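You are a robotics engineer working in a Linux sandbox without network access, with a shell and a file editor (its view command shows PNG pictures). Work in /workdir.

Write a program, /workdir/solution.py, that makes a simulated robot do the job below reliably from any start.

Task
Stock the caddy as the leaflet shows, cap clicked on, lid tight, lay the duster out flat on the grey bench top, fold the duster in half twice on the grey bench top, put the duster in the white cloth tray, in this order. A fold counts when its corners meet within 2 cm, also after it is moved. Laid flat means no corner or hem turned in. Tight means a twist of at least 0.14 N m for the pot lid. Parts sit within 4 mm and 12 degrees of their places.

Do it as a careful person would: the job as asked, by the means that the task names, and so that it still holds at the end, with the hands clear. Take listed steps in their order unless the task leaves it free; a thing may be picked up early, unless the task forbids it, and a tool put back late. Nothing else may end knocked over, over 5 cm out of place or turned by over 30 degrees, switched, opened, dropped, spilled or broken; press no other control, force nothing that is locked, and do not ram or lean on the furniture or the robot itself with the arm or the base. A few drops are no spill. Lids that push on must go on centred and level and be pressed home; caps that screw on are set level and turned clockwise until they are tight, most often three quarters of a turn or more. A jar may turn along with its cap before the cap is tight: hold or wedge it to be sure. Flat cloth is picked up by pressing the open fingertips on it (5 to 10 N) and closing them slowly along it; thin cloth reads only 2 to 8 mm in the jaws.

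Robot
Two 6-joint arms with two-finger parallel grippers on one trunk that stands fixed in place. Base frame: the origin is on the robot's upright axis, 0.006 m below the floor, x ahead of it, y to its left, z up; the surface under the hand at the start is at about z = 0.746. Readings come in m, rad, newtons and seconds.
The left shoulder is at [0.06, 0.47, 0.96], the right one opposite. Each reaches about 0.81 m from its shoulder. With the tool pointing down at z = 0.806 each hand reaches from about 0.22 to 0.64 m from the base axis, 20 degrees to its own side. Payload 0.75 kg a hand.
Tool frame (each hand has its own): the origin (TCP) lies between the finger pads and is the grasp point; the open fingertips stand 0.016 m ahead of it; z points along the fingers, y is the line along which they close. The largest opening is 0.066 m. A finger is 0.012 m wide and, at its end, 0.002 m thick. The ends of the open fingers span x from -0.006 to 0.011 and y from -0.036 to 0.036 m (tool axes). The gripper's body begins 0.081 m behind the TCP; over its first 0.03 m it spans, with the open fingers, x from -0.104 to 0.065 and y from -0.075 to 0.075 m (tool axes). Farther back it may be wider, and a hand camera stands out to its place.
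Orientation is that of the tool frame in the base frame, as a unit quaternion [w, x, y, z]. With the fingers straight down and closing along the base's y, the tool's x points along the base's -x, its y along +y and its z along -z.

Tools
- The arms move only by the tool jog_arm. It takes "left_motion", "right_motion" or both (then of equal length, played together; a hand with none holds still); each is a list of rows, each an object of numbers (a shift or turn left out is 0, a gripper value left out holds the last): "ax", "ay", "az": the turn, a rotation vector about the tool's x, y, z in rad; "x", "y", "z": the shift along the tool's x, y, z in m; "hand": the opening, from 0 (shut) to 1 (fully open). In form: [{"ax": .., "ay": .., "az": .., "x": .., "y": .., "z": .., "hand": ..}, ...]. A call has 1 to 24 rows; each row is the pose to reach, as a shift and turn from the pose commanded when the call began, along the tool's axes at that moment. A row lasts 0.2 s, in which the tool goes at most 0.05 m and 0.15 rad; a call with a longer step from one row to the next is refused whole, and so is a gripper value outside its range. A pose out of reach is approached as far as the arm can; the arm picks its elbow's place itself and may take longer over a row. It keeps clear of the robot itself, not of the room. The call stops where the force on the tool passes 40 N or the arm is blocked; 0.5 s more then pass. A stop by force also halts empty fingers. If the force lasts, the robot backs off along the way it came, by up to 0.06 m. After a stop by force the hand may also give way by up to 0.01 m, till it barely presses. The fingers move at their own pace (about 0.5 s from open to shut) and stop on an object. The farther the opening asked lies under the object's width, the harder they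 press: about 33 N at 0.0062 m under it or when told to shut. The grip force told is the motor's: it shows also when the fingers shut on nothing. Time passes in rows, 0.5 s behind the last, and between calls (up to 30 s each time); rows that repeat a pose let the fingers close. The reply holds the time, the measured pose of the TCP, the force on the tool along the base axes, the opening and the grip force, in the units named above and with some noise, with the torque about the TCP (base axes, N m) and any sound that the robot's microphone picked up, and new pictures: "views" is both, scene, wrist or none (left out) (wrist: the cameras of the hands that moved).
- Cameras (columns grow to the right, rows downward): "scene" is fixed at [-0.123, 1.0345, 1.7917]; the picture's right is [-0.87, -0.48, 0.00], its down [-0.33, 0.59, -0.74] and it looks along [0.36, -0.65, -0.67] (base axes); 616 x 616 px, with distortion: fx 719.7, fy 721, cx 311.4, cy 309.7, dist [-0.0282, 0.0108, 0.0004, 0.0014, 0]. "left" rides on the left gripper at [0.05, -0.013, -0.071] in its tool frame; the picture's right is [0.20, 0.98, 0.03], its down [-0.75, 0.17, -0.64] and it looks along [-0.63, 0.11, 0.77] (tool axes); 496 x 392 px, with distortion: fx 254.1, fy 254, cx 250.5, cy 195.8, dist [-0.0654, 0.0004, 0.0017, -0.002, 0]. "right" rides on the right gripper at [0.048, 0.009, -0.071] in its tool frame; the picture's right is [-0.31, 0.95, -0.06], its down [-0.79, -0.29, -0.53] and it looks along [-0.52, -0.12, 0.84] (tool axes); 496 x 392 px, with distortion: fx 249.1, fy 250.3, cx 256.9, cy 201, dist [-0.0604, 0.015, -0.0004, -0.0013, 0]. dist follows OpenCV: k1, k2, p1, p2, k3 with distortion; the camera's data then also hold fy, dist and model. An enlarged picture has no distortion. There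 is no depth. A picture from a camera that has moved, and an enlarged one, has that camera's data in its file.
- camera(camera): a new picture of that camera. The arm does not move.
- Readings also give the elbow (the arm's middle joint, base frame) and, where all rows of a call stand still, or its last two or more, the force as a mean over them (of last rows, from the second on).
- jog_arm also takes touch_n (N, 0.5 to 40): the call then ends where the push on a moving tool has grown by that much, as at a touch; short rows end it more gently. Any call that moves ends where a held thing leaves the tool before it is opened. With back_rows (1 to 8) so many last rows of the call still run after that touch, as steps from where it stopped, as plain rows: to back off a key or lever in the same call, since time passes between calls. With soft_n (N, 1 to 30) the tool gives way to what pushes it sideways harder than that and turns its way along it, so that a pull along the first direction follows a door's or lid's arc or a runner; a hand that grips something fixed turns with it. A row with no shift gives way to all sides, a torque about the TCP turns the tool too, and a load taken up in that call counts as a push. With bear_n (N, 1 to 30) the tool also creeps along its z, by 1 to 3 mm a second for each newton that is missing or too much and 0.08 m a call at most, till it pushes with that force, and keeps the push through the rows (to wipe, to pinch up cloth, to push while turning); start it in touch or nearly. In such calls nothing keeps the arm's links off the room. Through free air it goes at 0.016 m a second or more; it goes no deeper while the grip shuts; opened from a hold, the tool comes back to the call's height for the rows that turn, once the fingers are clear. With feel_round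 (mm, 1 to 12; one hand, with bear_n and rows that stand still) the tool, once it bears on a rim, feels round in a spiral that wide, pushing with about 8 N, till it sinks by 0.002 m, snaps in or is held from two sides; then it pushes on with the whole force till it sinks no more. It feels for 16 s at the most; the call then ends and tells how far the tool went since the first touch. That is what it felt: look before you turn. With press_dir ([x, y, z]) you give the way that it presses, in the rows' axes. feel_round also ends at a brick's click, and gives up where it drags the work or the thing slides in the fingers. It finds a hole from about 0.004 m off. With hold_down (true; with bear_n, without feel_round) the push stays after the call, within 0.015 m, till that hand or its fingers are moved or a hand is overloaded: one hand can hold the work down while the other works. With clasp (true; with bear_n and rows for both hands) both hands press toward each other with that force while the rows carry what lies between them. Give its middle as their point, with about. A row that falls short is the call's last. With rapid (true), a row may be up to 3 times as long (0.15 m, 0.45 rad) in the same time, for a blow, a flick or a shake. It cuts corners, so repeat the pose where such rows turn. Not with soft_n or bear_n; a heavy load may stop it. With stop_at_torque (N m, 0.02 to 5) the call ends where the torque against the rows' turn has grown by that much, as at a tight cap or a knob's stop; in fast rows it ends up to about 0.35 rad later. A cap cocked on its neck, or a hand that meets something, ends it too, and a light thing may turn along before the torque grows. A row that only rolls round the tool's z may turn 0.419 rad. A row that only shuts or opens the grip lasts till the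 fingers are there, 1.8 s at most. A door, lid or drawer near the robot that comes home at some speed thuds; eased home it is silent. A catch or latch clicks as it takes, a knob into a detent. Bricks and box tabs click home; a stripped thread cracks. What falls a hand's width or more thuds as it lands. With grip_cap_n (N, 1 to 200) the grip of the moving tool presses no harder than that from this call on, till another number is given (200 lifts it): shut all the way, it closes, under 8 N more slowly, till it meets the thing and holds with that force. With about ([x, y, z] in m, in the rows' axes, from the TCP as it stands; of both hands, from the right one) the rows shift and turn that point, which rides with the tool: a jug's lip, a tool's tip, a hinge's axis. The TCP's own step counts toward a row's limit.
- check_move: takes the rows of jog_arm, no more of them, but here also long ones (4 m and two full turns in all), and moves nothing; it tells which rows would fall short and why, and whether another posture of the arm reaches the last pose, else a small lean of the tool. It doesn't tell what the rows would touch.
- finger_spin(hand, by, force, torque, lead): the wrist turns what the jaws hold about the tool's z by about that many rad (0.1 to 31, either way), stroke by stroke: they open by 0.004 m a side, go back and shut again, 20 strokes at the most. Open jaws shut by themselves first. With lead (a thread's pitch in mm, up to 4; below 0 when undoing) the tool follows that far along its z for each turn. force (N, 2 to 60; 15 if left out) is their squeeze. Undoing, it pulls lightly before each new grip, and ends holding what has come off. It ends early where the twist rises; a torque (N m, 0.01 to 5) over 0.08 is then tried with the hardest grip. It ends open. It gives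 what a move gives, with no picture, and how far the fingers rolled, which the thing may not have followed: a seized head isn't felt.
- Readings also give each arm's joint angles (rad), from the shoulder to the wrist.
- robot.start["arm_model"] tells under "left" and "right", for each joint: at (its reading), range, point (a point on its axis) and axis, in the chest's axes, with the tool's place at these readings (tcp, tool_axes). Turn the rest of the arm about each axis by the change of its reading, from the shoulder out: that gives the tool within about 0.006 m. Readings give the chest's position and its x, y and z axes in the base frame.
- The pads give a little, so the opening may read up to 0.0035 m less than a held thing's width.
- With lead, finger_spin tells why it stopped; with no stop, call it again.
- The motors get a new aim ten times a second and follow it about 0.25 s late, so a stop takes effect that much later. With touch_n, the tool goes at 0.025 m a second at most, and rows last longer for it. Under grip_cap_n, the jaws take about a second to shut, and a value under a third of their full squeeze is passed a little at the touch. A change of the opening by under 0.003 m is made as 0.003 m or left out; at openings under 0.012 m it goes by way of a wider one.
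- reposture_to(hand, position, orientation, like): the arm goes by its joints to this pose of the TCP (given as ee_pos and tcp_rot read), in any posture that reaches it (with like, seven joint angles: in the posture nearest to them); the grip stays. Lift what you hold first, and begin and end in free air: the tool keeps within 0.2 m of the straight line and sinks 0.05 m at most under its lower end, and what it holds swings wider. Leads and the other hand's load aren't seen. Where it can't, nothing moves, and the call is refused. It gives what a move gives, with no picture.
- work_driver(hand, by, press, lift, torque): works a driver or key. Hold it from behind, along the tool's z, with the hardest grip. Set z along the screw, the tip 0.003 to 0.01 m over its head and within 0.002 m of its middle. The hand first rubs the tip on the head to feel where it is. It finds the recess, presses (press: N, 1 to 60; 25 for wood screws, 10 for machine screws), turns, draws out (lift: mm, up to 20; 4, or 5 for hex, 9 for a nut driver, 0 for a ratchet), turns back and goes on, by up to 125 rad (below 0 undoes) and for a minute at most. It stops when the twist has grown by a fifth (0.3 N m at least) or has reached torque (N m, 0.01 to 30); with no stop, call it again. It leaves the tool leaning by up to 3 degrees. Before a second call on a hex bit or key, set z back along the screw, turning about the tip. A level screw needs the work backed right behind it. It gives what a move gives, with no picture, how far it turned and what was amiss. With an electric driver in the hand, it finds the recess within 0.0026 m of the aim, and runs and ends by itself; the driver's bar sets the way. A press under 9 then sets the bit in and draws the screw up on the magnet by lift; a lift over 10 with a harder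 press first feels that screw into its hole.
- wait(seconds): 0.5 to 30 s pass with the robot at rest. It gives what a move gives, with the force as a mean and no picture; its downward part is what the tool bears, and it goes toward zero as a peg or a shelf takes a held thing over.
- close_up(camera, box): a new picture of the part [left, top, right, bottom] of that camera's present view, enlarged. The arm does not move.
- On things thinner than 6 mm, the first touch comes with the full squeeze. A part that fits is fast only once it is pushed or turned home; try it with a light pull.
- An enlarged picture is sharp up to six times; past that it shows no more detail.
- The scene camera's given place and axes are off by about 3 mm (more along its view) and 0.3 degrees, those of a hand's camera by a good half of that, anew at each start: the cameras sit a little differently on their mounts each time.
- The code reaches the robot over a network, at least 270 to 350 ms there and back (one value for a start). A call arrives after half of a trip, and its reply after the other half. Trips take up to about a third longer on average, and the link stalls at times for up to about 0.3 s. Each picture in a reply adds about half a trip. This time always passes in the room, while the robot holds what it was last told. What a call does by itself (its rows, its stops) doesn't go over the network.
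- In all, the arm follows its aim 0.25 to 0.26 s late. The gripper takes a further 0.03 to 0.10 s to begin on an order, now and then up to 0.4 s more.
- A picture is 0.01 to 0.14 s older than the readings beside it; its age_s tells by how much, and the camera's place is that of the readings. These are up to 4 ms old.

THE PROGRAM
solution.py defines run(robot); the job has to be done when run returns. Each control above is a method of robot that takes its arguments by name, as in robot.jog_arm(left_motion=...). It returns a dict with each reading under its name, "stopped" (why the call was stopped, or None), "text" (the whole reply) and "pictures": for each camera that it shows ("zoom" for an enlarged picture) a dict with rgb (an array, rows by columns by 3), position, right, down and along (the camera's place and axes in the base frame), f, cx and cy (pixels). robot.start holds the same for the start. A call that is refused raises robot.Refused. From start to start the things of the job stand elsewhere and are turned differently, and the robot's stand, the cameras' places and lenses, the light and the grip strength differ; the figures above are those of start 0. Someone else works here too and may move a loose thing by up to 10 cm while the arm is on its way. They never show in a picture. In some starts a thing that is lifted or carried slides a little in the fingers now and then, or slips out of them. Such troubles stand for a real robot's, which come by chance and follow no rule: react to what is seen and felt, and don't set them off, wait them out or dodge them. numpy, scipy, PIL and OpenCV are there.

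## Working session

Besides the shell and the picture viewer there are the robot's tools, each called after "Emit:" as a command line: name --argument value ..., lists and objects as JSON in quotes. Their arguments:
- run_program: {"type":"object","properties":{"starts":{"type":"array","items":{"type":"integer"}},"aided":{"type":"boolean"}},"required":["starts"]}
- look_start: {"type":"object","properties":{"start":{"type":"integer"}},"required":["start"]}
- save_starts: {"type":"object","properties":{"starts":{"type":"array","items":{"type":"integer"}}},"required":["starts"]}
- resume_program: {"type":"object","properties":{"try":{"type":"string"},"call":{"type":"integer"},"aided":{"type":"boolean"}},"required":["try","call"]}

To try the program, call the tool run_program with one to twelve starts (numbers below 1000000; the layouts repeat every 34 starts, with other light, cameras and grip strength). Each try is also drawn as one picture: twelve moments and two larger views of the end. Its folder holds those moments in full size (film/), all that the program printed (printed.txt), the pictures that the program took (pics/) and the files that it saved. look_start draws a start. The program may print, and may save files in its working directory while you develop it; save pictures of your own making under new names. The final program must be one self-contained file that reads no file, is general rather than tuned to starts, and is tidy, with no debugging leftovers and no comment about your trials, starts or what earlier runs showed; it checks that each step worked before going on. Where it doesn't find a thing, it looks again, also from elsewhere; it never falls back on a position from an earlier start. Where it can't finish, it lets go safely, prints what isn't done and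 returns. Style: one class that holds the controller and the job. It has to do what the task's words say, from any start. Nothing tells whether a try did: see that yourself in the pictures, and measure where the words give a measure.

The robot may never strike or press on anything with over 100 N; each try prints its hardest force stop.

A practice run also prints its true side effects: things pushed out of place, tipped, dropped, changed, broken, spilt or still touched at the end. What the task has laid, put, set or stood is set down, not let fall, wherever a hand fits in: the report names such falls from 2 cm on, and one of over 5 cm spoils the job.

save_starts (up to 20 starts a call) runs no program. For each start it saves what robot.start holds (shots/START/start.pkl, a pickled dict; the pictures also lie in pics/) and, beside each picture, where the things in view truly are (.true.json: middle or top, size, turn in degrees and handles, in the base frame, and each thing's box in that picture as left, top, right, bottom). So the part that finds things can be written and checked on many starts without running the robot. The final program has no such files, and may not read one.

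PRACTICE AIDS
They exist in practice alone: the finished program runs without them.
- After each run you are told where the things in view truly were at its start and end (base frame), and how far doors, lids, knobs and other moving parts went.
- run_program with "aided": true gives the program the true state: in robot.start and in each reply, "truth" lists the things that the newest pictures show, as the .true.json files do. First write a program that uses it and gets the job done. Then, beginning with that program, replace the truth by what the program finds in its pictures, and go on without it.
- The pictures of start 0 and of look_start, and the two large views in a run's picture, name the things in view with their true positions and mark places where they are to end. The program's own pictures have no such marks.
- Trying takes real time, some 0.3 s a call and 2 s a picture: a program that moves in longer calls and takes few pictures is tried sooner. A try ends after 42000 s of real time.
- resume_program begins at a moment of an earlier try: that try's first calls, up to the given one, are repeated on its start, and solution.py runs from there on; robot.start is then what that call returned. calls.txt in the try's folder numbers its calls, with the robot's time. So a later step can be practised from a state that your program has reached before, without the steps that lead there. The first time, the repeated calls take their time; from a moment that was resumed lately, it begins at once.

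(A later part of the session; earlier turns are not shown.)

```bash
cd /workdir && cat src/30_control.py src/35_plan.py src/90_job.py
```

```text
class Job:
    """The controller of both arms and the job that they do."""

    def __init__(self, robot):
        self.robot = robot
        self.now = dict(robot.start)
        pictures = robot.start["pictures"]
        self.wide = dict(pictures)
        self.grey = {kind: np.full(3, 155.0) for kind in itertools.product(pictures, (False, True))}
        self.scene_frame = camera_pose(pictures["scene"])
        self.q = {hand: self.read_joints(hand) for hand in HANDS}
        self.aim = {hand: self.q[hand] - GRAVITY_LAG for hand in HANDS}
        self.going = {hand: np.zeros(6) for hand in HANDS}
        self.sag = {hand: GRAVITY_LAG for hand in HANDS}
        self.stand = {hand: np.eye(4) for hand in HANDS}
        self.zero = {hand: np.zeros(6) for hand in HANDS}
        self.mount = {hand: inverse(self.tool(hand)) @ camera_pose(pictures[hand]) for hand in HANDS}
        self.told_mount = dict(self.mount)
        self.level = BENCH_HEIGHT
        self.bench = None
        self.place = {}
        self.seated = []
        self.held = {hand: None for hand in HANDS}
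        self.lost = {}
        self.mishaps = 0
        self.lid_turn = 0.0
        self.stocker = "left"
        self.site = None
        self.crease = None

    # ------------------------------------------------------------ readings

    def call(self, control, **arguments):
        reply = getattr(self.robot, control)(**arguments)
        self.now.update(reply)
        for hand in HANDS:
            if hand + "_ee_pos" in reply:
                self.q[hand] = self.read_joints(hand)
        return reply

    def read_joints(self, hand):
        """The joint readings, sharpened by the tool's position, which is told more finely."""
        q = np.array(self.now[hand + "_joint angles"])[JOINTS]
        rates = joint_rates(hand, q)[3:]
        miss = np.array(self.now[hand + "_ee_pos"]) - forward(hand, q)[:3, 3]
        return q + rates.T @ np.linalg.solve(rates @ rates.T + 0.1 * np.eye(3), miss)

    @staticmethod
    def sharpen(hand, q, tool):
        """The joint readings near q that give this reading of the tool's pose."""
        weights = np.repeat([0.3, 1.0], 3)
        here = inverse(forward(hand, q))
        rates = np.array([six_of(here @ forward(hand, q + 1e-5 * step)) for step in np.eye(6)]) * weights / 1e-5
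        return q + np.linalg.solve(rates @ rates.T + 1e-4 * np.eye(6), rates @ (six_of(here @ tool) * weights))

    def tool(self, hand, q=None):
        """Where the tool truly is, now or at these joint readings."""
        return self.stand[hand] @ forward(hand, (self.q[hand] if q is None else q) + self.zero[hand])

    def posture(self, hand, tool):
        """The joint readings at which the tool truly has this pose."""
        return backward(hand, inverse(self.stand[hand]) @ tool) - self.zero[hand]

    def width(self, hand):
        return self.now[hand + "_grip_width"]

    def force(self, hand):
        return np.array(self.now[hand + "_wrist_force"])

    # ------------------------------------------------------------ motion

    def lead(self, hand, path):
        """Aims that run ahead of a joint path by what gravity and friction will hold each joint back."""
        anchor, aims = self.q[hand], []
        for q in path:
            moved = ((q - anchor) * self.going[hand] > 0) | (np.abs(q - anchor) > 0.35 * FRICTION_LAG)
            self.going[hand] = np.where(moved, np.sign(q - anchor), self.going[hand])
            anchor = np.where(moved, q, anchor)
            aims.append(q - self.sag[hand] + self.going[hand] * FRICTION_LAG)
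        return np.array(aims)

    def strain(self, hand, q, force):
        """How far the aims must lie beyond a posture for the fingers to push straight down."""
        return -force * joint_rates(hand, q + self.zero[hand], PADS)[5] / STIFFNESS

    def play(self, aims, widths=None, **options):
        """Send joint aims for one or both arms as rows; gives the last reply."""
        aims = {hand: np.clip(path, JOINT_LOW - JOINT_SPARE, JOINT_HIGH + JOINT_SPARE) for hand, path in aims.items()}
        count = max(len(path) for path in aims.values())
        frames = {hand: [forward(hand, q) for q in [self.aim[hand], *path] + [path[-1]] * (count - len(path))]
                  for hand, path in aims.items()}
        rows = {hand: [] for hand in aims}
        for i in range(count):
            steps = [six_of(inverse(path[i]) @ path[i + 1]) for path in frames.values()]
            pieces = int(max(max(length(step[:3]) / 0.148, length(step[3:]) / 0.049) for step in steps)) + 1
            for hand, path in frames.items():
                opening = (widths or {}).get(hand)
                opening = opening if opening is None else np.broadcast_to(opening, count)[i]
                rows[hand] += [(between(path[i], path[i + 1], (k + 1) / pieces), opening) for k in range(pieces)]
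        origin = {hand: path[0] for hand, path in frames.items()}
        total = len(next(iter(rows.values())))
        for chunk in np.array_split(np.arange(total), -(-total // 24)):
            motions = {}
            for hand in aims:
                motions[hand + "_motion"] = [self.row(inverse(origin[hand]) @ rows[hand][i][0], rows[hand][i][1])
                                             for i in chunk]
                origin[hand] = rows[hand][chunk[-1]][0]
            reply = self.call("jog_arm", **motions, **options)
            reply["whole"] = not reply["stopped"] and "out of reach" not in reply["text"]
            if not reply["whole"]:
                break
        for hand, path in aims.items():
            self.aim[hand] = np.array(path[-1])
            if not reply["whole"]:
                self.aim[hand], self.sag[hand], self.going[hand] = self.q[hand], GRAVITY_LAG, np.zeros(6)
        return reply

    @staticmethod
    def row(step, opening=None):
        row = dict(zip(("ax", "ay", "az", "x", "y", "z"), map(float, six_of(step))))
        if opening is not None:
            row["hand"] = float(np.clip(opening / OPENING, 0, 1))
        return row

    def follow(self, paths, widths=None, touching=False):
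        """Move one or both arms along joint paths; in free air, learn how far they sag."""
        if any(q[1] > JOINT_HIGH[1] + 0.1 or q[2] < JOINT_LOW[2] - 0.2 for path in paths.values() for q in path):
            raise RuntimeError("a way leads out of reach")
        reply = self.play({hand: self.lead(hand, path) for hand, path in paths.items()}, widths)
        if reply["stopped"]:
            raise RuntimeError(reply["stopped"])
        if reply["whole"] and not touching:
            for hand in paths:
                sag = self.q[hand] - self.aim[hand] + self.going[hand] * FRICTION_LAG
                self.sag[hand] = sag - 0.5 * np.clip(sag - self.sag[hand], -0.005, 0.005)
                if (np.abs(sag - GRAVITY_LAG) > 0.025 + 2 * GRAVITY_LAG).any():
                    self.note('RESYNC', hand, sag * 1000)  #D
                    self.aim[hand], self.sag[hand] = self.aim[hand] + sag - GRAVITY_LAG, GRAVITY_LAG

    @staticmethod
    def eased(rows):
        """The parts of a way that its rows reach, with a soft start and end."""
        steps = np.r_[0.5, np.ones(max(0, int(np.ceil(rows - 1.25)))), 0.55, 0.2]
        return np.cumsum(steps) / steps.sum()

    def joint_path(self, hand, start, end, step=0.045):
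        frames = [forward(hand, q) for q in np.linspace(start, end, 7)]
        moves = np.array([six_of(inverse(a) @ b) for a, b in zip(frames, frames[1:])])
        rows = max(6 * length(moves[:, :3]).max() / 0.14, 6 * length(moves[:, 3:]).max() / step,
                   np.abs(end - start).max() / 0.25)
        return [start + part * (end - start) for part in self.eased(rows)]

    def straight_path(self, hand, start, end, step=0.02):
        move = six_of(inverse(start) @ end)
        rows = max(length(move[:3]) / 0.12, length(move[3:]) / step)
        return [self.posture(hand, between(start, end, part)) for part in self.eased(rows)]

    def slide(self, hand, goal, step=0.02, width=None, touching=False):
        self.follow({hand: self.straight_path(hand, self.tool(hand), goal, step)}, {hand: width}, touching)

    def approach(self, hand, goal, gaps, way=-UP):
        """Near a pose by stages, so that the arm learns its lag without turning back."""
        for gap in gaps:
            self.slide(hand, shifted(goal, -gap * way), 0.012)
            miss = goal[:3, 3] - gap * way - self.tool(hand)[:3, 3]
            if length(miss) > 0.018 or (miss @ way > 0.005 and -self.force(hand) @ way > 8):
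                raise RuntimeError("something is in the hand's way")

    def set_jaws(self, hand, width):
        return self.play({hand: [self.aim[hand]]}, {hand: width})

    def stir(self, hand, radius):
        """Swing the fingertips once round by the wrist alone."""
        tool = forward(hand, self.aim[hand])
        wrist = carry(tool, -HAND_LENGTH * UP)
        swings = radius / (HAND_LENGTH + 0.03) * heading(np.arange(10) * 0.7 + 900 * radius)
        self.play({hand: [backward(hand, hinge(turn(way), wrist) @ tool) for way in swings] + [self.aim[hand]]})

    def push(self, hand, force):
        """Push straight down for a moment; gives what was heard."""
        aim, strain = self.aim[hand], self.strain(hand, self.q[hand], force)
        parts = np.r_[np.linspace(0, 1, int(force / 3) + 2)[1:], 1, 1, 0.5, 0]
        return self.play({hand: aim + np.outer(parts, strain)})["text"]


    # ------------------------------------------------------------ keeping clear

    def clearance(self, hand, q, width=OPENING, skip=(), load=None):
        """How near an arm and its load come to the robot's platform, the bench and the things on it."""
        tool = self.tool(hand, q)
        points = carry(tool, hand_points(width))
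        told = np.vstack([points, carry(forward(hand, q), hand_points(width))])
        platform = np.maximum(told[:, 0] - PLATFORM_EDGE, told[:, 2] - PLATFORM_TOP).min()
        load = load or self.held[hand]
        if load:
            points = np.vstack([points, carry(tool @ load[1], body_points(load[0]))])
            skip = (*skip, load[0])
        forearm = self.arm_spine(hand, q)[8:14]
        girth = np.r_[np.zeros(len(points)), np.full(len(forearm), 0.04)]
        points = np.vstack([points, forearm[:, :3]])
        gaps = [distance_to(name, frame, points) for name, frame in self.place.items() if name not in skip]
        if "bench" not in skip:
            gaps.append(points[:, 2] - self.level)
        return min((np.min(gaps, 0) - girth).min(), platform)

    def arm_gap(self, postures):
        left, right = (self.arm_spine(hand, postures[hand]) for hand in HANDS)
        return (length(left[:, None, :3] - right[:, :3]) - left[:, 3:] - right[:, 3]).min()

    def route(self, hand, goal):
        """A joint path to a posture: straight if that is clear, else by way of raised ones."""
        start = self.q[hand]
        wanted = min(0.04, 0.8 * self.clearance(hand, start), 0.8 * self.clearance(hand, goal))

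        def raised(q, height, drawn):
            tool = self.tool(hand, q)
            back = unit(flat(SHOULDER[hand] - tool[:3, 3])) * drawn
            lifted = shifted(tool, max(0.0, self.level + height - tool[2, 3]) * UP + back)
            return np.clip(self.posture(hand, lifted), JOINT_LOW, JOINT_HIGH)

        detours = [[]] + [[raised(start, height, 0.0), raised((start + goal) / 2, height, drawn),
                           raised(goal, height, 0.0)] for drawn in (0.0, 0.12) for height in (0.2, 0.28, 0.36)]
        options = []
        for detour in detours:
            stops = [start, *detour, goal]
            path = [q for a, b in zip(stops, stops[1:]) if np.abs(a - b).max() > 0.003
                    for q in self.joint_path(hand, a, b)] or [goal]
            options.append((min(self.clearance(hand, q) for q in path), path))
            if options[-1][0] >= wanted:
                break
        return max(options, key=lambda option: option[0])[1]

    def make_room(self, hand, postures, watch=None):
        """Take the other arm away if it is near these postures or hides the points to watch."""
        other = OTHER[hand]
        near = min(self.arm_gap({hand: q, other: self.q[other]}) for q in postures) < 0.04
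        if near or (watch is not None and self.hidden(other, self.q[other], watch) > 0):
            spines = np.vstack([self.arm_spine(hand, q)[:, :3] for q in postures])
            self.follow({other: self.route(other, self.resting_posture(other, watch, spines))})

    def travel(self, hand, goal, width=None):
        path = self.route(hand, goal)
        self.make_room(hand, path)
        self.follow({hand: path}, {hand: width})

    def park(self, points, right=None):
        """Take both arms out of the scene camera's way to some points; the right one may be told where to."""
        goals = {hand: self.resting_posture(hand, points) for hand in HANDS}
        if right is not None and not self.hidden("right", right, points):
            goals["right"] = right
        paths = {hand: self.route(hand, q) for hand, q in goals.items() if np.abs(q - self.q[hand]).max() > 0.05}
        if paths:
            self.follow(paths, {hand: OPENING for hand in paths if not self.held[hand]})

    def within_reach(self, hand, rotation, tips, level_jaws=False):
        """The pose with the fingertips at a place, leaned outward as far as the arm needs it."""
        tool = pose(rotation, tips - rotation @ TIPS)
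        axis = np.cross(unit(flat(tips - SHOULDER[hand])), UP)
        if level_jaws:
            axis = rotation[:, 1] * np.sign(rotation[:, 1] @ axis)

        def strained(lean):
            q = self.posture(hand, hinge(turn(axis * lean), tips) @ tool)
            return q[1] > JOINT_HIGH[1] - 0.02 or q[2] < 0.68 or q[4] > 1.85

        lean = 0.0
        if strained(lean):
            for step in 0.6 * 0.5 ** np.arange(9):
                lean += step * strained(lean + step)
        return hinge(turn(axis * lean), tips) @ tool

    # ------------------------------------------------------------ the job

    def recover(self):
        """After a mishap: note what the hands have lost, and raise them."""
        self.call("wait", seconds=1.0)
        laden = {hand: self.tips(hand) for hand in HANDS if self.site is not None and self.holds_cloth(hand)}
        if laden:
            self.sweep([{hand: shifted(tips, min(0.0, self.level + 0.03 - tips[2, 3]) * UP) for hand, tips in laden.items()}])
        for hand in HANDS:
            if self.held[hand] and not self.holds(hand, self.held[hand][0]):
                self.lost[self.held[hand][0]] = flat(self.load_pose(hand)[:3, 3]) + self.level * UP
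                self.held[hand] = None
            if not self.held[hand]:
                self.set_jaws(hand, self.width(hand) + 0.012)
            tool = self.tool(hand)
            tips = carry(tool, TIPS)
            if tips[2] < self.level + 0.15:
                self.slide(hand, self.within_reach(hand, tool[:3, :3], flat(tips) + (self.level + 0.17) * UP))
        if "caddy" in self.lost:
            self.refind_caddy()
            del self.lost["caddy"]

    def achieve(self, step, *arguments, tries=8):
        """Do a step, again if something goes wrong."""
        for self.mishaps in range(tries):
            try:
                if self.mishaps:
                    self.recover()
                return step(*arguments)
            except (RuntimeError, self.robot.Refused) as error:
                self.note('FAILED', step.__name__, arguments, error)  #D
                trouble = error
        raise RuntimeError(trouble)

    def prepare(self):
        """Find the things and calibrate the arms."""
        self.find_caddy()
        self.find_bench()
        self.survey(STANDING, self.bench[:3, 3], 1)
        for hand in (OTHER[self.stocker], self.stocker):
            self.travel(OTHER[hand], self.resting_posture(OTHER[hand], away_from=self.caddy_corners() + 0.2 * UP))
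            if not self.calibrate(hand):
                raise RuntimeError(f"the {hand} hand's camera doesn't see the caddy")
        if self.refind_caddy() > 0.004:
            raise RuntimeError("the caddy was moved")
        missing = [name for name in STANDING if name not in self.place]
        if missing:
            self.survey(missing, self.place["caddy"][:3, 3] / 2 + self.bench[:3, 3] / 2 - 0.1 * EX, 8)

    def locate(self, name):
        """Find a thing whose place is not known."""
        near = self.lost.get(name, self.bench[:3, 3])
        if name in BARS:
            if name not in self.lost and "rest" not in self.place:
                self.locate("rest")
            near = self.lost.pop(name, None)
            self.find_bars([bar for bar in BARS if bar not in self.seated],
                           self.place["rest"][:3, 3] if near is None else near)
        else:
            self.survey([name], near)
        if name not in self.place:
            raise RuntimeError(f"the {name} was not found")

    def stock(self, name):
        hand, helper = self.stocker, OTHER[self.stocker]
        for _ in range(8):
            if name in self.seated:
                return self.check_seat(hand, name)
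            if self.held[hand]:
                self.fit_in(hand)
            elif self.held[helper]:
                (self.hand_over if name in BARS else self.put_aside)(helper)
            elif name in self.place:
                (self.fetch_bar if name in BARS else self.fetch)(name)
            else:
                self.locate(name)
        raise RuntimeError(f"the {name} is not in its place")
```

```bash
cd /workdir && cat dev/harness.py dev/util.py tmp/g.sh; echo ------; cat tmp/y9.py; echo -----; cat tmp/y3.py; ls tmp
```

```text
import pickle, time, os, traceback
np.set_printoptions(suppress=True, linewidth=220, precision=2)
TRUE = dict(caddy='care caddy', can='spray can', pot='grease pot', oil='oil bottle', brush='wire brush', rod='brass rod', stone='polishing stone', cap='can cap', lid='pot lid', duster='duster', tray='white cloth tray', rest='tool rest', bench='grey bench top', leaflet='leaflet')
V = {}
class Dev(Job):
    def __init__(self, robot, state=None):
        self.log = []; self.n = 0; self.truth = {t['name']: t for t in robot.start.get('truth', [])}; self.t0 = time.time()
        if state is None: Job.__init__(self, robot)
        else:
            self.__dict__.update(pickle.load(open(state, 'rb'))); self.robot = robot; self.now.update(robot.start); self.__dict__.setdefault('going', {h: np.zeros(6) for h in HANDS}); self.__dict__.setdefault('lost', {}); self.stocker = 'left'; self.__dict__.setdefault('mishaps', 0); self.__dict__.setdefault('lid_turn', 0); self.__dict__.setdefault('caddy_home', self.place['caddy']); self.grey = {(c, z): self.grey.get((c, z), self.grey.get(c)).copy() for c in self.wide for z in (False, True)}
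    def call(self, control, **k):
        t = time.time(); aim = {h: self.aim[h].copy() for h in HANDS}
        r = Job.call(self, control, **k); self.n += 1
        self.truth.update({t['name']: t for t in r.get('truth', [])})
        e = dict(n=self.n, control=control, args=k, reply={a: b for a, b in r.items() if a != 'pictures'}, real=time.time() - t, aim=aim, tool={h: self.tool(h) for h in HANDS}, q=dict(self.q))
        if 'camera' in k: e['frame'] = self.camera_frame(k['camera']); e['grey'] = self.grey[k['camera'], control == 'close_up'].copy()
        self.log.append(e)
        extra = [l for l in r['text'].split('\n') if not l.startswith(('time', 'left_', 'right_', 'chest', 'left joints', 'right joints', 'stops so far', 'stopped in')) and 'stops so far' not in l and 'of its own' not in l and l.strip() not in ('', 'taken')]
        if extra or r['stopped']: self.note('   >>', control, r['stopped'], '|', ' / '.join(extra))
        return r
    def note(self, *a):
        with open('notes.txt', 'a') as f: print(f"[{self.n} {self.now.get('time')}]", *[round(float(x), 4) if isinstance(x, (float, np.floating)) else x for x in a], file=f)
    def mark(self, name):
        d = {k: v for k, v in self.__dict__.items() if k not in ('robot', 'log', 't0')}; d['now'] = {k: v for k, v in self.now.items() if k != 'pictures'}
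        pickle.dump(d, open(f'state_{self.n}_{name}.pkl', 'wb')); self.note('MARK', name, 'real', round(time.time() - self.t0), 'cpu', round(time.process_time()))
    def true(self, name):
        t = self.truth.get(TRUE[name]) or self.truth.get('cloth tray' if name == 'tray' else '')
        return t
    def adopt_truth(self, names=('can','pot','oil','cap','lid','tray','rest','leaflet')):
        c = self.true('caddy'); self.off = self.place['caddy'][:3, 3] - (np.array(c['centre']) - [0, 0, .015])
        for n in names:
            t = self.truth.get('cloth tray') if n == 'tray' else self.true(n)
            if t is None: continue
            p = np.array(t['centre']) + self.off; p[2] = self.level; R = about_z(np.radians(t.get('yaw', 0)))
            if n == 'leaflet': p = p - R @ [0, .085, 0]
            self.place[n] = pose(R, p)
    def to_true(self):
        c = self.caddy0; return pose(about_z(np.radians(c[0]['yaw'])), np.array(c[0]['centre']) - [0, 0, .015]) @ inverse(c[1])
    def miss(self, name, frame):
        if not hasattr(self, 'caddy0'): self.caddy0 = (self.true('caddy'), self.place['caddy'])
        t = self.truth.get('cloth tray') if name == 'tray' else self.true(name)
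        if not t or not self.caddy0[0]: return ''
        c = np.array(t['centre']); mine = carry(self.to_true(), self.extent(name, frame).mean(0))
        return 'vs truth', ((mine - c) * 1000).round(1).tolist(), t.get('yaw'), t.get('tilt')
    def draw(self, view, outline, frame, tag):
        im = (view['image'] * 150).clip(0, 255).astype(np.uint8)[..., ::-1].copy()
        for o, f in zip(*((outline, frame) if isinstance(outline, list) else ([outline], [frame]))):
            for e in o(carry(inverse(f), view['eye'])):
                for p in project(view, carry(f, e[0])): cv2.circle(im, tuple(int(v) for v in np.clip(p, -9, 9999) + .5), 1, (255, 0, 255), -1)
        cv2.imwrite(f'fit_{self.n:03d}_{len(os.listdir(".")):03d}_{tag}.jpg', im)
    def cloth_note(self, view, rim, tag='cloth'):
        d = self.true('duster'); c = np.r_[(rim.min(0) + rim.max(0))[:2] / 2, self.level]; H = .26; cell = .0013
        g = level_grid(c, H, cell)[::-1, ::-1].transpose(1, 0, 2); im = (sample(view['image'], project(view, g)) * 150).clip(0, 255).astype(np.uint8)[..., ::-1].copy()
        P = lambda p: (int((H - p[1] + c[1]) / cell + .5), int((H - p[0] + c[0]) / cell + .5))
        for p in rim[::4]: im[min(P(p)[1], len(im) - 1), min(P(p)[0], len(im) - 1)] = (255, 0, 255)
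        for t, b, a, s in rim_corners(rim): cv2.putText(im, f'{s:.1f}', P(t - .012 * (a + b)), 0, .35, (255, 255, 255))
        box = rim_box(rim); own = []
        if d:
            own = carry(inverse(self.to_true()), np.array(d['own_corners']))
            for i, p in enumerate(own): cv2.circle(im, P(p), 2, (255, 0, 0), -1); cv2.putText(im, str(i), P(p), 0, .4, (255, 0, 0))
            own = ((own - self.level * UP) * 1000).round().astype(int).tolist()
        cv2.putText(im, f'{os.getcwd()[-11:]} {self.n} {d and d.get("lies_open")}', (3, 14), 0, .45, (255, 255, 255))
        cv2.imwrite(f'fit_{self.n:03d}_{tag}.jpg', im)
        self.note(tag, 'area', round(ring_area(rim) / .0972, 3), 'sides', (length(np.roll(box, -1, 0) - box) * 1000).round(), 'dent', round(1000 * length(even_ring(box)[:, None] - rim).min(1).max()), '|', d and (d.get('lies_open'), round(1000 * (d['top_z'] - self.caddy0[0]['centre'][2] + .015))), own, own and d['lies_open'] < .6 and ('GAP', [int(length(np.array(own[a]) - own[b])) for a, b in ((0, 3), (1, 2), (0, 1), (2, 3), (0, 2), (1, 3))]) or '')
    def own(self):
        d = self.true('duster')
        return d and ((carry(inverse(self.to_true()), np.array(d['own_corners'])) - self.level * UP) * 1000).round().astype(int).tolist()
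    def done(self): pickle.dump(self.log, open('log.pkl', 'wb'))
def find_state(robot):
    import glob
    if not robot.start.get('time'): return None
    best = []
    for f in glob.glob('/workdir/runs/*/state_*.pkl'):
        if not any(k in f for k in globals().get('MARKS', ('stocked',))): continue
        now = pickle.load(open(f, 'rb'))['now']
        best.append((abs(now['time'] - robot.start['time']) * .002 + sum(length(np.array(now[h + '_ee_pos']) - robot.start[h + '_ee_pos']) for h in HANDS), -os.path.getmtime(f), f))
    open('notes.txt', 'a').write(f'STATE {min(best)}\n')
    return min(best)[2]
def run(robot):
    job = Dev(robot, globals().get('STATE') or find_state(robot))
    try: experiment(job)
    except Exception: job.note(traceback.format_exc()); print(traceback.format_exc()[-600:])
    finally: job.done()
def next_variant():
    L = open('/workdir/tmp/queue.txt').read().strip().split('\n'); open('/workdir/tmp/queue.txt', 'w').write('\n'.join(L[1:] + L[:1]))
    open('notes.txt', 'a').write('VARIANT ' + L[0] + '\n'); return eval('dict(' + L[0] + ')')
def at_call(j, run, n):
    j.n = n
    for h in HANDS: j.q[h] = j.read_joints(h)
    j.aim = [e for e in pickle.load(open(f'/workdir/runs/{run}/log.pkl', 'rb')) if e['n'] == n + 1][0]['aim']
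import sys,glob,json,pickle;sys.path[:0]=['/workdir/dev','/workdir/tmp']
from lib import *
from mont import mont
def views(run):
    """call number -> (view loader, log entry)"""
    run=sorted(glob.glob(f'/workdir/runs/{run}*'),key=len)[0];log=pickle.load(open(run+'/log.pkl','rb'))
    fs=sorted(glob.glob(run+'/pics/*.png'),key=lambda f:int(f.split('/')[-1].split('_')[0]));ls=[l for l in log if l['control'] in('camera','close_up')]
    fs=fs[len(fs)-len(ls):]
    return {l['n']:(f,l) for f,l in zip(fs,ls)}
def load(e):
    f,l=e;p=json.load(open(f[:-3]+'json'));p['rgb']=cv2.imread(f)[...,::-1];return make_view(p,l['frame'],l['grey'])
def state(run,name=''):
    run=sorted(glob.glob(f'/workdir/runs/{run}*'),key=len)[0];f=sorted(glob.glob(f'{run}/state_*{name}.pkl'),key=lambda f:int(f.split('state_')[1].split('_')[0]))[-1]
    j=Dev.__new__(Dev);j.__dict__.update(pickle.load(open(f,'rb')));j.note=print;return j
def bgr(im): return (im*150).clip(0,255).astype(np.uint8)[...,::-1].copy()
def topdown(v,c,half=.25,cell=.001): return bgr(sample(v['image'],project(v,level_grid(np.array(c),half,cell)[::-1,::-1].transpose(1,0,2))))
#!/bin/bash
# g.sh RUN... : notes and SNAP pictures
A=""; for r in "$@"; do d=$(basename runs/${r}*); grep -v 'MARK\| aim ' runs/$d/notes.txt | cut -c1-220; N=$(grep ' SNAP \| cloth ' runs/$d/notes.txt | tail -n +2 | sed 's/^\[\([0-9]*\) [0-9.]*\] cloth.*/f\1/; s/^\[\([0-9]*\).*/\1/' | tr '\n' ','); A="$A $d:${N%,}"; done; python tmp/show.py ${C:-4} ${W:-400} $A
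------
STATE='/workdir/runs/042_start17/state_462_flat.pkl'
def snap(j,tag,p,s=(.1,.1,.04)):
    j.look('scene',p+box_corners(s));j.note('   SNAP',tag,j.own(),[j.width(h) for h in HANDS],[int((j.tips(h)[2,3]-j.level)*1e3) for h in HANDS])
def experiment(j):
    V.update(next_variant())
    rim=j.see_duster();box=rim_box(rim);c=box.mean(0)
    al=unit(box[1]-box[0]+box[2]-box[3]);al=al*np.sign(al[1]);ac=np.cross(al,UP)
    C=lambda sx,sy: box[((box-c)@(sx*ac+sy*al)).argmax()]
    w,d,lean=V['w'],V['d'],V['lean'];st={};ends={};outs={};cs={}
    for h in HANDS:
        o,o2=unit(ac-SENSE[h]*al),unit(-ac-SENSE[h]*al);sp=C(1,-SENSE[h])-d*o;goal=C(-1,-SENSE[h])-(d+w/2)*o2+.008*UP
        move=shifted(hinge(turn(lean*np.cross(UP,o2))@swing(o,-o2),sp),goal-sp)
        st[h]=j.stance(h,sp,o,[shifted(hinge(swing(o,-o2),sp),goal-sp)])[1];ends[h]=move@st[h];outs[h]=o2;cs[h]=pose(swing(o,-o2)@st[h][:3,:3],C(-1,-SENSE[h]))
    st2=j.take_aim(st,rim);j.pinch(st2,w,V['f'])
    def arc(t): return {h:pose(between(st[h],ends[h],t)[:3,:3],st[h][:3,3]+(1-np.cos(np.pi*t))/2*(ends[h]-st[h])[:3,3]+.07*np.sin(np.pi*t)*UP) for h in HANDS}
    j.sweep([arc(t) for t in np.linspace(.1,1,10)],.014)
    j.play({h:[j.aim[h]]*3 for h in HANDS},dict.fromkeys(HANDS,V['open']))
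    j.sweep([j.raised(ends,0.004,outs,.03),j.raised(ends,.06,outs,.03)],.012,touching=False);snap(j,'released',C(-1,1))
    j.mark('released');W=V['W'];a=W+V['tail']
    j.sweep([j.raised(cs,.06,outs,-.075),j.raised(cs,.011,outs,-.075)],.012,dict.fromkeys(HANDS,0.0))
    p=j.raised(cs,0,outs,-a);j.touch_down(p,0.,.011)
    ws=np.r_[0,0,np.linspace(0,W,8)];j.press(p,ws,3.,outs,ws/2);snap(j,'opened',C(-1,1))
    ws=np.r_[W,np.linspace(W,0,8),0];j.press(p,ws,V['f2'],outs,ws/2);snap(j,'shut',C(-1,1))
    ws=np.r_[0,np.linspace(0,W,8)];j.press(p,ws,3.,outs,ws/2);snap(j,'opened',C(-1,1))
    j.sweep([j.raised(p,.08,outs,W/2)],touching=False)
    j.see_duster();snap(j,'end',C(-1,1));snap(j,'end',C(-1,-1));j.mark('fold1')
-----
def experiment(j):
    if not j.seated:
        j.achieve(j.prepare,tries=3);j.mark('cal')
        for n in SEATS:
            j.achieve(j.stock,n,tries=6)
            if n=='lid': j.achieve(j.tighten_lid,tries=2);j.mark('tight')
        j.park(j.caddy_corners());j.mark('stocked')
    j.achieve(j.find_tray,tries=2);j.achieve(j.clear_site,tries=2);j.mark('site')
    j.achieve(j.spread_duster,tries=3);j.mark('flat')
    j.achieve(j.fold_lengthwise,tries=2);j.mark('fold1');j.achieve(j.fold_across,tries=2);j.mark('fold2');j.achieve(j.put_away,tries=2);j.mark('end')
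a.png
a.py
b.png
b.py
b1.py
b2.py
b3.py
b4.py
b5.py
c.py
c0.py
cad.py
cl.py
col.py
drift.py
e.py
e1.py
f.sh
f1.py
f2.py
f3.py
g.sh
g1.py
h1.py
jj.py
k.py
kin.py
lag.py
last.sh
lay.py
lay2.py
lay3.py
lg.py
m0.png
m1.png
m2.png
m3.png
mont.py
n.sh
o.png
o1.png
p1.py
plot.py
pnp.py
pnp2.py
prof.py
queue.txt
r11.py
r9.py
s.sh
s0.py
show.py
t.py
tab.py
x1.py
x2.py
x3.py
x4.py
x5.py
x5b.py
x6.py
x7.py
x8.py
x9.py
y1.py
y2.py
y3.py
y4.py
y5.py
y6.py
y7.py
y8.py
y9.py
z1.py
z2.py
z3.py
```

```bash
cd /workdir && cat tmp/z1.py; C=4 W=400 tmp/g.sh 057 | tail -20; cat tmp/show.py
```

```text
STATE='/workdir/runs/042_start17/state_462_flat.pkl'
def snap(j,tag,p,s=(.14,.14,.04)):
    j.look('scene',p+box_corners(s));j.note('   SNAP',tag,j.own(),[j.width(h) for h in HANDS],[int((j.tips(h)[2,3]-j.level)*1e3) for h in HANDS])
def fold(j,w,W,side,f,tail=.01):
    rim=j.see_duster();box=rim_box(rim);c=box.mean(0)
    way=max([s*unit(box[1]-box[0]+box[2]-box[3]) for s in (1,-1)]+[s*unit(box[1]-box[2]+box[0]-box[3]) for s in (1,-1)],key=lambda v:v[0]);left=np.cross(UP,way)
    C=lambda sx,sy: box[((box-c)@(sx*way+sy*left)).argmax()]
    st={};en={};outs=dict.fromkeys(HANDS,way);back=dict.fromkeys(HANDS,-way)
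    for h in HANDS:
        R=pointing_down(bearing(way)+SENSE[h]*np.pi/2,side);i=V['inset']*SENSE[h]*left
        st[h]=pose(R,C(1,-SENSE[h])+i-(tail+w)*way);en[h]=pose(R,C(-1,-SENSE[h])+i)
        if side<.3: st[h]=pose(pointing_down(bearing(way)+SENSE[h]*np.pi/2,.25),st[h][:3,3])
    st=j.take_aim(st,rim);j.pinch(st,w,f,outs);snap(j,'pinched',C(1,1)-.04*left)
    ends={h:pose(turn(V['lean']*np.cross(way,UP))@t[:3,:3],t[:3,3]+(tail+w-.003)*way+.008*UP) for h,t in en.items()};far=length(C(1,1)-C(-1,1))-2*(tail+w)
    def arc(t): return {h:pose(between(st[h],ends[h],t)[:3,:3],st[h][:3,3]+(1-np.cos(np.pi*t))/2*(ends[h]-st[h])[:3,3]+.38*far*np.sin(np.pi*t)*UP) for h in HANDS}
    j.sweep([arc(t) for t in np.linspace(.1,1,10)],.014);look=C(-1,1)-.04*left+.03*way;snap(j,'down',look)
    j.play({h:[j.aim[h]]*3 for h in HANDS},dict.fromkeys(HANDS,V['open']))
    j.sweep([j.raised(ends,0.002,back,.06),j.raised(en,.07)],.012,touching=False);snap(j,'released',look)
    a=W+tail+.002
    j.sweep([j.raised(en,.07,outs,a+.02),j.raised(en,.011,outs,a+.02)],.014,dict.fromkeys(HANDS,0.0))
    p=j.raised(en,0,outs,a);j.touch_down(p,0.,.011)
    ws=np.r_[0,0,np.linspace(0,W,8)];j.press(p,ws,3.,back,ws/2);snap(j,'opened',look)
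    ws=np.r_[W,np.linspace(W,0,8),0];j.press(p,ws,V['f2'],back,ws/2);j.press(j.raised(p,.004),[0,0],0);snap(j,'shut',look)
    ws=np.r_[0,np.linspace(0,W,8)];j.press(p,ws,3.,back,ws/2)
    j.sweep([j.raised(p,.08,back,W/2)],touching=False)
    j.see_duster();snap(j,'end',look)
def experiment(j):
    V.update(next_variant())
    fold(j,.044,.06,0.,8.);j.mark('fold1')
VARIANT inset=.016,lean=.3,open=.014,f2=10.
[465 894.0] cloth area 0.97 sides [352. 269. 351. 270.] dent 11 | (0.98, 10) [[273, 161, 4], [278, -187, 2], [549, -181, 0], [539, 171, 0]] 
[473 911.3] pinch left 0.044 8.0 0.0023 [ 2.4 -2.4 -1.2] [-1.87 -0.26  3.5 ] [489.45 155.9 ] lean 0.25
[473 911.3] pinch right 0.044 8.0 0.0025 [-1.1 -0.1 -1.9] [1.08 2.37 5.88] [ 499.96 -165.16] lean 0.25
[474 911.3]    SNAP pinched [[273, 158, 4], [291, -191, 3], [497, -181, 1], [499, 172, 0]] [0.0023, 0.0025] [3, 5]
[476 916.2]    SNAP down [[271, 157, 4], [284, -190, 3], [330, -185, 12], [338, 165, 5]] [0.0021, 0.0025] [11, 11]
[478 925.0]    >> jog_arm None | left hand out of reach, approached as far as the arm can: row 6 (row 6: the arm would meet the robot's body; short by 0.013 m and 0.0 rad)
[479 925.0]    SNAP released [[276, 158, 4], [239, -188, 3], [276, -182, 19], [333, 157, 6]] [0.0143, 0.0134] [13, 12]
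[484 934.9]    SNAP opened [[253, 151, 0], [193, -183, -27], [332, -187, 11], [281, 151, 4]] [0.0592, 0.0598] [2, 4]
[487 939.6]    SNAP shut [[281, 166, 3], [223, -184, 3], [351, -182, 8], [336, 156, 4]] [0.0023, 0.0034] [2, 4]
[493 952.7] cloth area 0.464 sides [343. 130. 360. 134.] dent 23 | (0.48, 19) [[236, 151, 0], [196, -182, -34], [324, -191, 0], [276, 150, 5]] ('GAP', [40, 132, 337, 344, 353, 343])
[494 952.7]    SNAP end [[236, 151, 0], [196, -182, -34], [324, -191, 0], [276, 150, 5]] [0.0659, 0.0655] [305, 291]
"""show.py COLS W item... ; item = RUN:N (view of call N), RUN:fN (fit pictures of call N), or a file"""
from dev.util import *
cols,w=int(sys.argv[1]),int(sys.argv[2]);ims=[];C={}
for a in sys.argv[3:]:
    if ':' not in a: L=[cv2.imread(a)]
    else:
        run,ns=a.split(':');L=[]
        for n in ns.split(','):
            if n[0]=='f': L+=[cv2.imread(f) for f in sorted(glob.glob(f'runs/{run}/fit_{int(n[1:]):03d}_*'))]
            else:
                V=C.setdefault(run,None) or views(run);C[run]=V;k=max(k for k in V if k<=int(n));L.append(bgr(load(V[k])['image']))
    for im in L:
        s=w/max(im.shape[:2]);im=cv2.resize(im,None,fx=s,fy=s,interpolation=cv2.INTER_AREA);cv2.putText(im,a[-22:],(3,12),0,.4,(255,255,255));ims.append(im)
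H=max(i.shape[0] for i in ims);ims=[np.pad(i,((0,H-i.shape[0]),(0,w-i.shape[1]),(0,0))) for i in ims]
while len(ims)%cols: ims.append(ims[0]*0)
cv2.imwrite('tmp/o.png',np.vstack([np.hstack(ims[i:i+cols]) for i in range(0,len(ims),cols)]))
```

View /workdir/tmp/o.png

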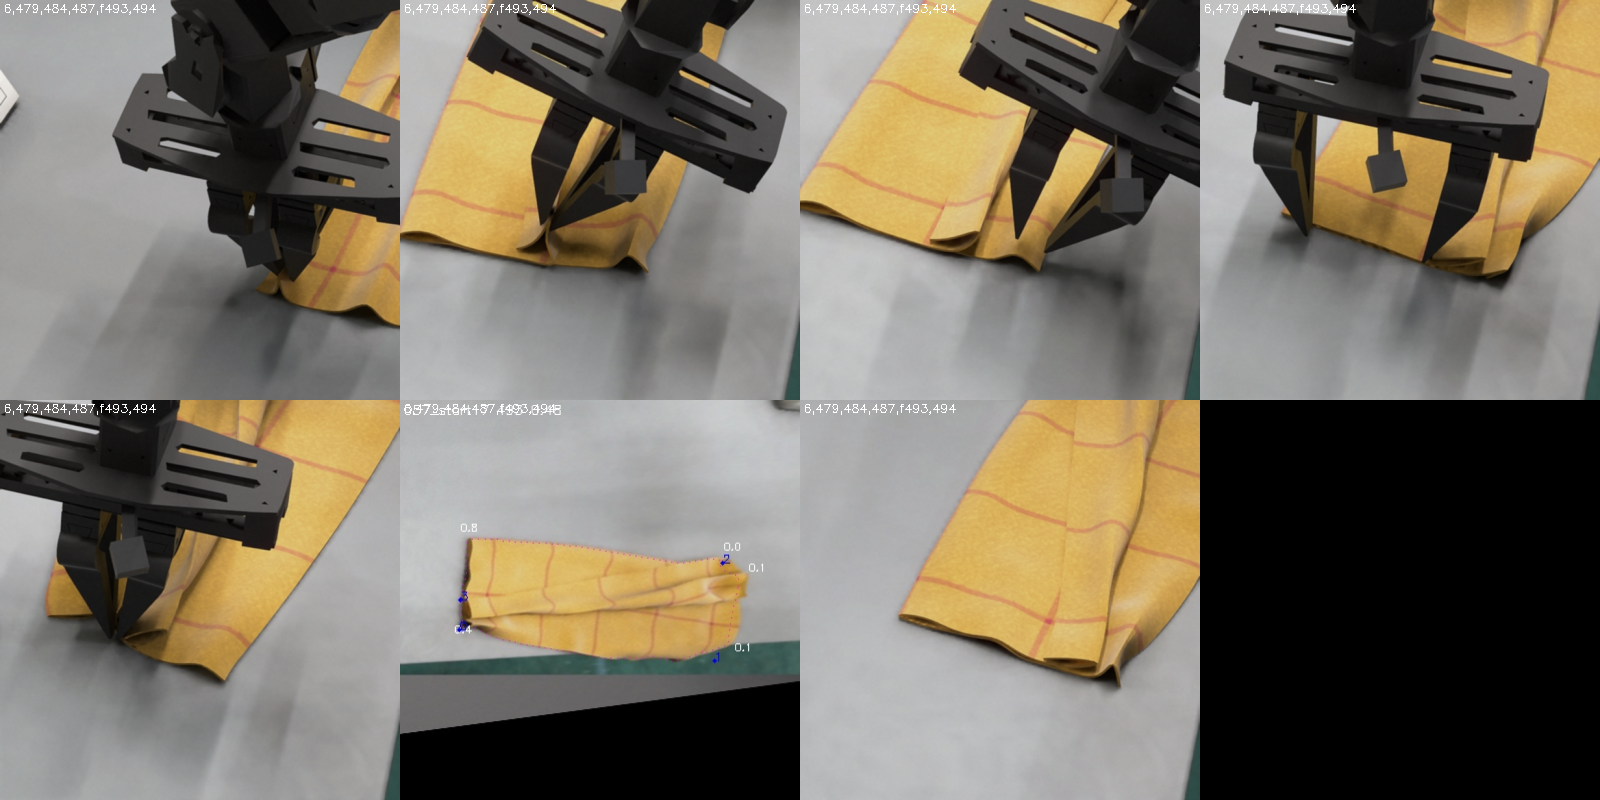

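```bash
cd /workdir && for r in 052 053 055; do echo == $r; grep -v 'MARK\| aim ' runs/${r}_start17/notes.txt | cut -c1-200 | head -14; done; C=4 W=400 tmp/g.sh 056 | tail -20; python dev/show.py fit_pose rim_box ease outlook
```

```text
== 052
VARIANT w=.034,d=.022,lean=.5,open=.008,tent=1
[465 894.0] cloth area 0.97 sides [352. 269. 351. 270.] dent 11 | (0.98, 10) [[273, 161, 4], [278, -187, 2], [549, -181, 0], [539, 171, 0]] 
[472 917.1] pinch left 0.04 4.5 0.0021 [ 2.2 -8.4 -0.9] [-0.85 -1.27  5.81] [ 304.52 -166.49] lean 0.68
[475 920.5]    SNAP tent [[262, 146, 4], [271, -185, 0], [534, -200, 0], [528, 154, 0]] [0.0122, 0.0659]
[475 920.5] Traceback (most recent call last):
  File "solution.py", line 2474, in run
    try: experiment(job)
         ~~~~~~~~~~^^^^^
  File "solution.py", line 2500, in experiment
    st[h]=j.stance(h,sp,o,[shifted(move,.03*UP)])[1];ends[h]=move@st[h];outs[h]=o2
          ~~~~~~~~~~~~~~~~~~~~~~~~~~~~~~~~~~~~~~~^^^
TypeError: 'NoneType' object is not subscriptable

== 053
VARIANT w=.034,d=.022,lean=.25,open=.012
[465 894.0] cloth area 0.97 sides [352. 269. 351. 270.] dent 11 | (0.98, 10) [[273, 161, 4], [278, -187, 2], [549, -181, 0], [539, 171, 0]] 
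[473 913.2] pinch left 0.034 4.5 0.0021 [-0.2 -1.  -1.1] [-3.02 -1.08  2.03] [527.88 155.22] lean 0.0
[473 913.2] pinch right 0.034 4.5 0.0 [-5.2 -3.1  2.2] [0.38 1.52 3.79] [ 536.88 -164.76] lean 0.0
[478 923.4] pinch right 0.04 6.5 0.0 [0.3 1.3 4.2] [-0.89  4.5   3.73] [ 536.88 -164.76] lean 0.0
[483 937.5] pinch right 0.046 8.5 0.0017 [-4.1 -0.6 -0.3] [-2.58  5.27  4.23] [ 536.88 -164.76] lean 0.0
[484 937.5]    SNAP pinched [[279, 168, 4], [288, -178, 3], [530, -159, 1], [526, 160, 0]] [0.0021, 0.0017]
[486 942.2]    SNAP mid [[279, 168, 4], [284, -178, 2], [385, -156, 74], [388, 142, 66]] [0.0021, 0.0017]
[488 946.0]    SNAP down [[277, 167, 5], [282, -178, 4], [305, -152, 10], [309, 130, 5]] [0.0021, 0.0017]
[490 948.0]    SNAP open [[277, 167, 5], [282, -179, 5], [299, -150, 12], [311, 130, 6]] [0.012, 0.0118]
[491 950.6]    >> jog_arm None | left hand out of reach, approached as far as the arm can: row 6 (row 6: the arm would meet the robot's body; short by 0.006 m and 0.0 rad)
[495 958.3] cloth area 0.486 sides [347. 135. 357. 133.] dent 5 | (0.5, 26) [[276, 167, 4], [282, -179, 4], [293, -168, 17], [296, 145, 26]] ('GAP', [36, 20, 346, 313, 335, 325])
[496 958.3]    SNAP end [[276, 167, 4], [282, -179, 4], [293, -168, 17], [296, 145, 26]] [0.0659, 0.0659]
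[497 958.3]    SNAP end [[276, 167, 4], [282, -179, 4], [293, -168, 17], [296, 145, 26]] [0.0659, 0.0659]
== 055
VARIANT w=.04,d=.032,lean=.4,f=8.,open=.016
[465 894.0] cloth area 0.97 sides [352. 269. 351. 270.] dent 11 | (0.98, 10) [[273, 161, 4], [278, -187, 2], [549, -181, 0], [539, 171, 0]] 
[473 913.5] pinch left 0.04 8.0 0.0021 [ 5.3 -4.3 -2.2] [-1.92 -0.62  2.19] [520.88 150.38] lean 0.0
[473 913.5] pinch right 0.04 8.0 0.0 [ 6.8  4.2 -0.4] [-1.13  1.49  3.64] [ 531.04 -158.33] lean 0.0
[478 927.9] pinch right 0.046 10.0 0.008 [5.3 3.8 3.1] [-1.28  1.5   3.4 ] [ 531.04 -158.33] lean 0.0
[482 942.2]    SNAP released [[277, 169, 5], [287, -176, 3], [297, -158, 23], [314, 137, 22]] [0.0162, 0.0158] [np.float64(71.1), np.float64(74.1)]
[485 947.9]    SNAP swept [[258, 150, 0], [256, -207, 6], [262, -194, 16], [255, 147, 4]] [0.0084, 0.0076] [np.float64(3.7), np.float64(3.8)]
[488 952.3]    SNAP pressed [[258, 150, 4], [258, -204, 4], [261, -192, 16], [266, 139, 27]] [0.0084, 0.0076] [np.float64(79.8), np.float64(78.8)]
[490 956.6]    SNAP later [[258, 150, 4], [258, -204, 4], [261, -192, 16], [266, 139, 27]] [0.0084, 0.0076] [np.float64(80.1), np.float64(78.8)]
[495 965.4]    SNAP ironed [[257, 149, 4], [257, -204, 4], [260, -194, 16], [265, 140, 26]] [0.0084, 0.0076] [np.float64(79.6), np.float64(80.4)]
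[499 973.3] cloth area 0.491 sides [358. 133. 359. 133.] dent 5 | (0.5, 26) [[257, 149, 4], [257, -204, 4], [260, -194, 16], [265, 140, 26]] ('GAP', [25, 15, 353, 334, 343, 344])
[500 973.3]    SNAP end [[257, 149, 4], [257, -204, 4], [260, -194, 16], [265, 140, 26]] [0.0659, 0.0655] [np.float64(309.8), np.float64(292.9)]
[501 973.3]    SNAP end [[257, 149, 4], [257, -204, 4], [260, -194, 16], [265, 140, 26]] [0.0659, 0.0655] [np.float64(309.8), np.float64(292.9)]
VARIANT w=.044,d=.034,lean=.4,f=8.,open=.016,W=.046,tail=.012,f2=6.
[465 894.0] cloth area 0.97 sides [352. 269. 351. 270.] dent 11 | (0.98, 10) [[273, 161, 4], [278, -187, 2], [549, -181, 0], [539, 171, 0]] 
[473 918.7] pinch left 0.044 8.0 0.0023 [ 7.8 -8.  -2.7] [-2.97 -4.04  2.49] [519.41 148.78] lean 0.0
[473 918.7] pinch right 0.044 8.0 0.0017 [ 7.   6.4 -1.2] [-3.87  5.96  3.9 ] [ 529.72 -156.9 ] lean 0.0
[477 932.9]    SNAP released [[280, 161, 5], [292, -190, 3], [278, -174, 13], [318, 129, 18]] [0.0164, 0.0155] [71, 71]
[482 941.9]    SNAP opened [[261, 158, 0], [269, -200, 6], [251, -188, 1], [260, 165, 3]] [0.0456, 0.0458] [3, 3]
[484 945.2]    SNAP shut [[290, 131, 0], [304, -167, 5], [293, -166, 0], [288, 139, 3]] [0.005, 0.0017] [2, 3]
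[486 948.4]    SNAP opened [[262, 157, 0], [267, -203, 4], [249, -188, 1], [261, 165, 4]] [0.0456, 0.0451] [3, 3]
[491 958.5] cloth area 0.493 sides [359. 138. 355. 132.] dent 13 | (0.51, 14) [[259, 154, 3], [267, -203, 5], [248, -190, 0], [260, 157, 11]] ('GAP', [8, 23, 357, 347, 344, 360])
[492 958.5]    SNAP end [[259, 154, 3], [267, -203, 5], [248, -190, 0], [260, 157, 11]] [0.0657, 0.0657] [309, 292]
[493 958.5]    SNAP end [[259, 154, 3], [267, -203, 5], [248, -190, 0], [260, 157, 11]] [0.0657, 0.0657] [309, 292]
def fit_pose(views, outline, start, spread, reaches, pivot=(0.0, 0.0, 0.0), noise=0.001):
    """Fit a thing's pose to its edges in some views.

    spread tells how far the pose may be from start: three turns about the pivot
    and three shifts, in the thing's own axes.  Gives the pose, for each view the
    share of the outline that was found, and the information matrix.
    """
    six, spread = np.zeros(6), np.maximum(spread, 1e-6)
    to_pivot = pose(np.eye(3), pivot)
    frame, shares, information = start, [0.0] * len(views), np.eye(6)
    for reach in reaches:
        traces = []
        for index, view in enumerate(views):
            edges = outline(carry(inverse(frame), view["eye"]))
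            if edges:
                traces.append((index, view, *trace_edges(view, frame, edges, reach)))
        for _ in range(4):
            information, pull = np.diag(spread ** -2.0), -six / spread ** 2
            for index, view, local, planes, weight in traces:
                error = ((carry(frame, local) - view["eye"]) * planes).sum(1)
                pixel = length(frame[:3, 3] - view["eye"]) / view["lens"][0, 0]
                shares[index] = np.mean((weight > 0.3) & (np.abs(error) < 0.0005 + 0.7 * pixel))
                weight = weight / (1 + (error / (0.3 * reach + 0.3 * pixel)) ** 2) ** 2 / noise ** 2
                normals = planes @ frame[:3, :3]
                rates = np.hstack([np.cross(local - pivot, normals), normals])
                information += rates.T @ (rates * weight[:, None])
                pull -= rates.T @ (weight * error)
            six = six + np.linalg.solve(information, pull)
            frame = start @ to_pivot @ nudge(six) @ inverse(to_pivot)
    return frame, np.array(shares), information
def rim_box(rim):
    """The four-sided figure whose sides run along most of a rim, anticlockwise, a long side first."""
    box = np.c_[cv2.boxPoints(cv2.minAreaRect(rim[:, :2].astype(np.float32))), np.full(4, rim[0, 2])]
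    box = box[::1 if ring_area(box) > 0 else -1]
    nearest = segment_gap(rim[:, None], box, np.roll(box, -1, 0)).argmin(1)
    lines = []
    for side in range(4):
        points = np.vstack([rim[nearest == side], box[side], box[(side + 1) % 4]])
        dx, dy, x, y = cv2.fitLine(1000 * points[:, :2].astype(np.float32), cv2.DIST_HUBER, 0, 0.01, 0.001).ravel()
        lines.append([dy, -dx, (dx * y - dy * x) / 1000])
    meets = np.cross(np.roll(lines, 1, 0), lines)
    box[:, :2] = meets[:, :2] / meets[:, 2:]
    return np.roll(box, int(length(box[1] - box[0]) < length(box[2] - box[1])), 0)
    def ease(self, hand, tool, width, skip, load=None, rises=(0.02, 0.045, 0.075), least=0.0005):
        """How good a pose is that is reached from above: the more, the better; None if it won't do."""
        q = self.posture(hand, tool)
        if joint_room(q) < -0.07 or carry(tool, hand_points(width))[:, 2].min() < self.level - 0.003:
            return None
        way = [q] + [self.posture(hand, shifted(tool, rise * UP)) for rise in rises]
        room = min(map(joint_room, way))
        gap = min(self.clearance(hand, p, width, (*skip, "bench", "duster"), load) for p in way)
        if gap < least or room < -0.07 or np.abs(way[-1] - q).max() > 0.8:
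            return None
        return (min(gap, 0.015) * 50 + min(room, 0.2) + 15 * min(room, 0.0) - 0.08 * (abs(q[3]) + abs(q[5]))
                - 2 * max(0.0, 0.95 - q[2]))
    def outlook(self, hand, target, distance, yaw=0.0):
        """A posture from which a hand's camera sees a place as nearly from above as the arm allows, or None."""
        way = bearing(target - SHOULDER[hand])
        for lean in np.arange(0, 1.3, 0.1):
            q = self.posture(hand, self.viewing_pose(hand, target, pointing_down(way + yaw, lean, way),
                                                     distance * (1 + 0.4 * lean)))
            if joint_room(q) > 0.05 and self.clearance(hand, q) > 0.03:
                return q
        return None
```

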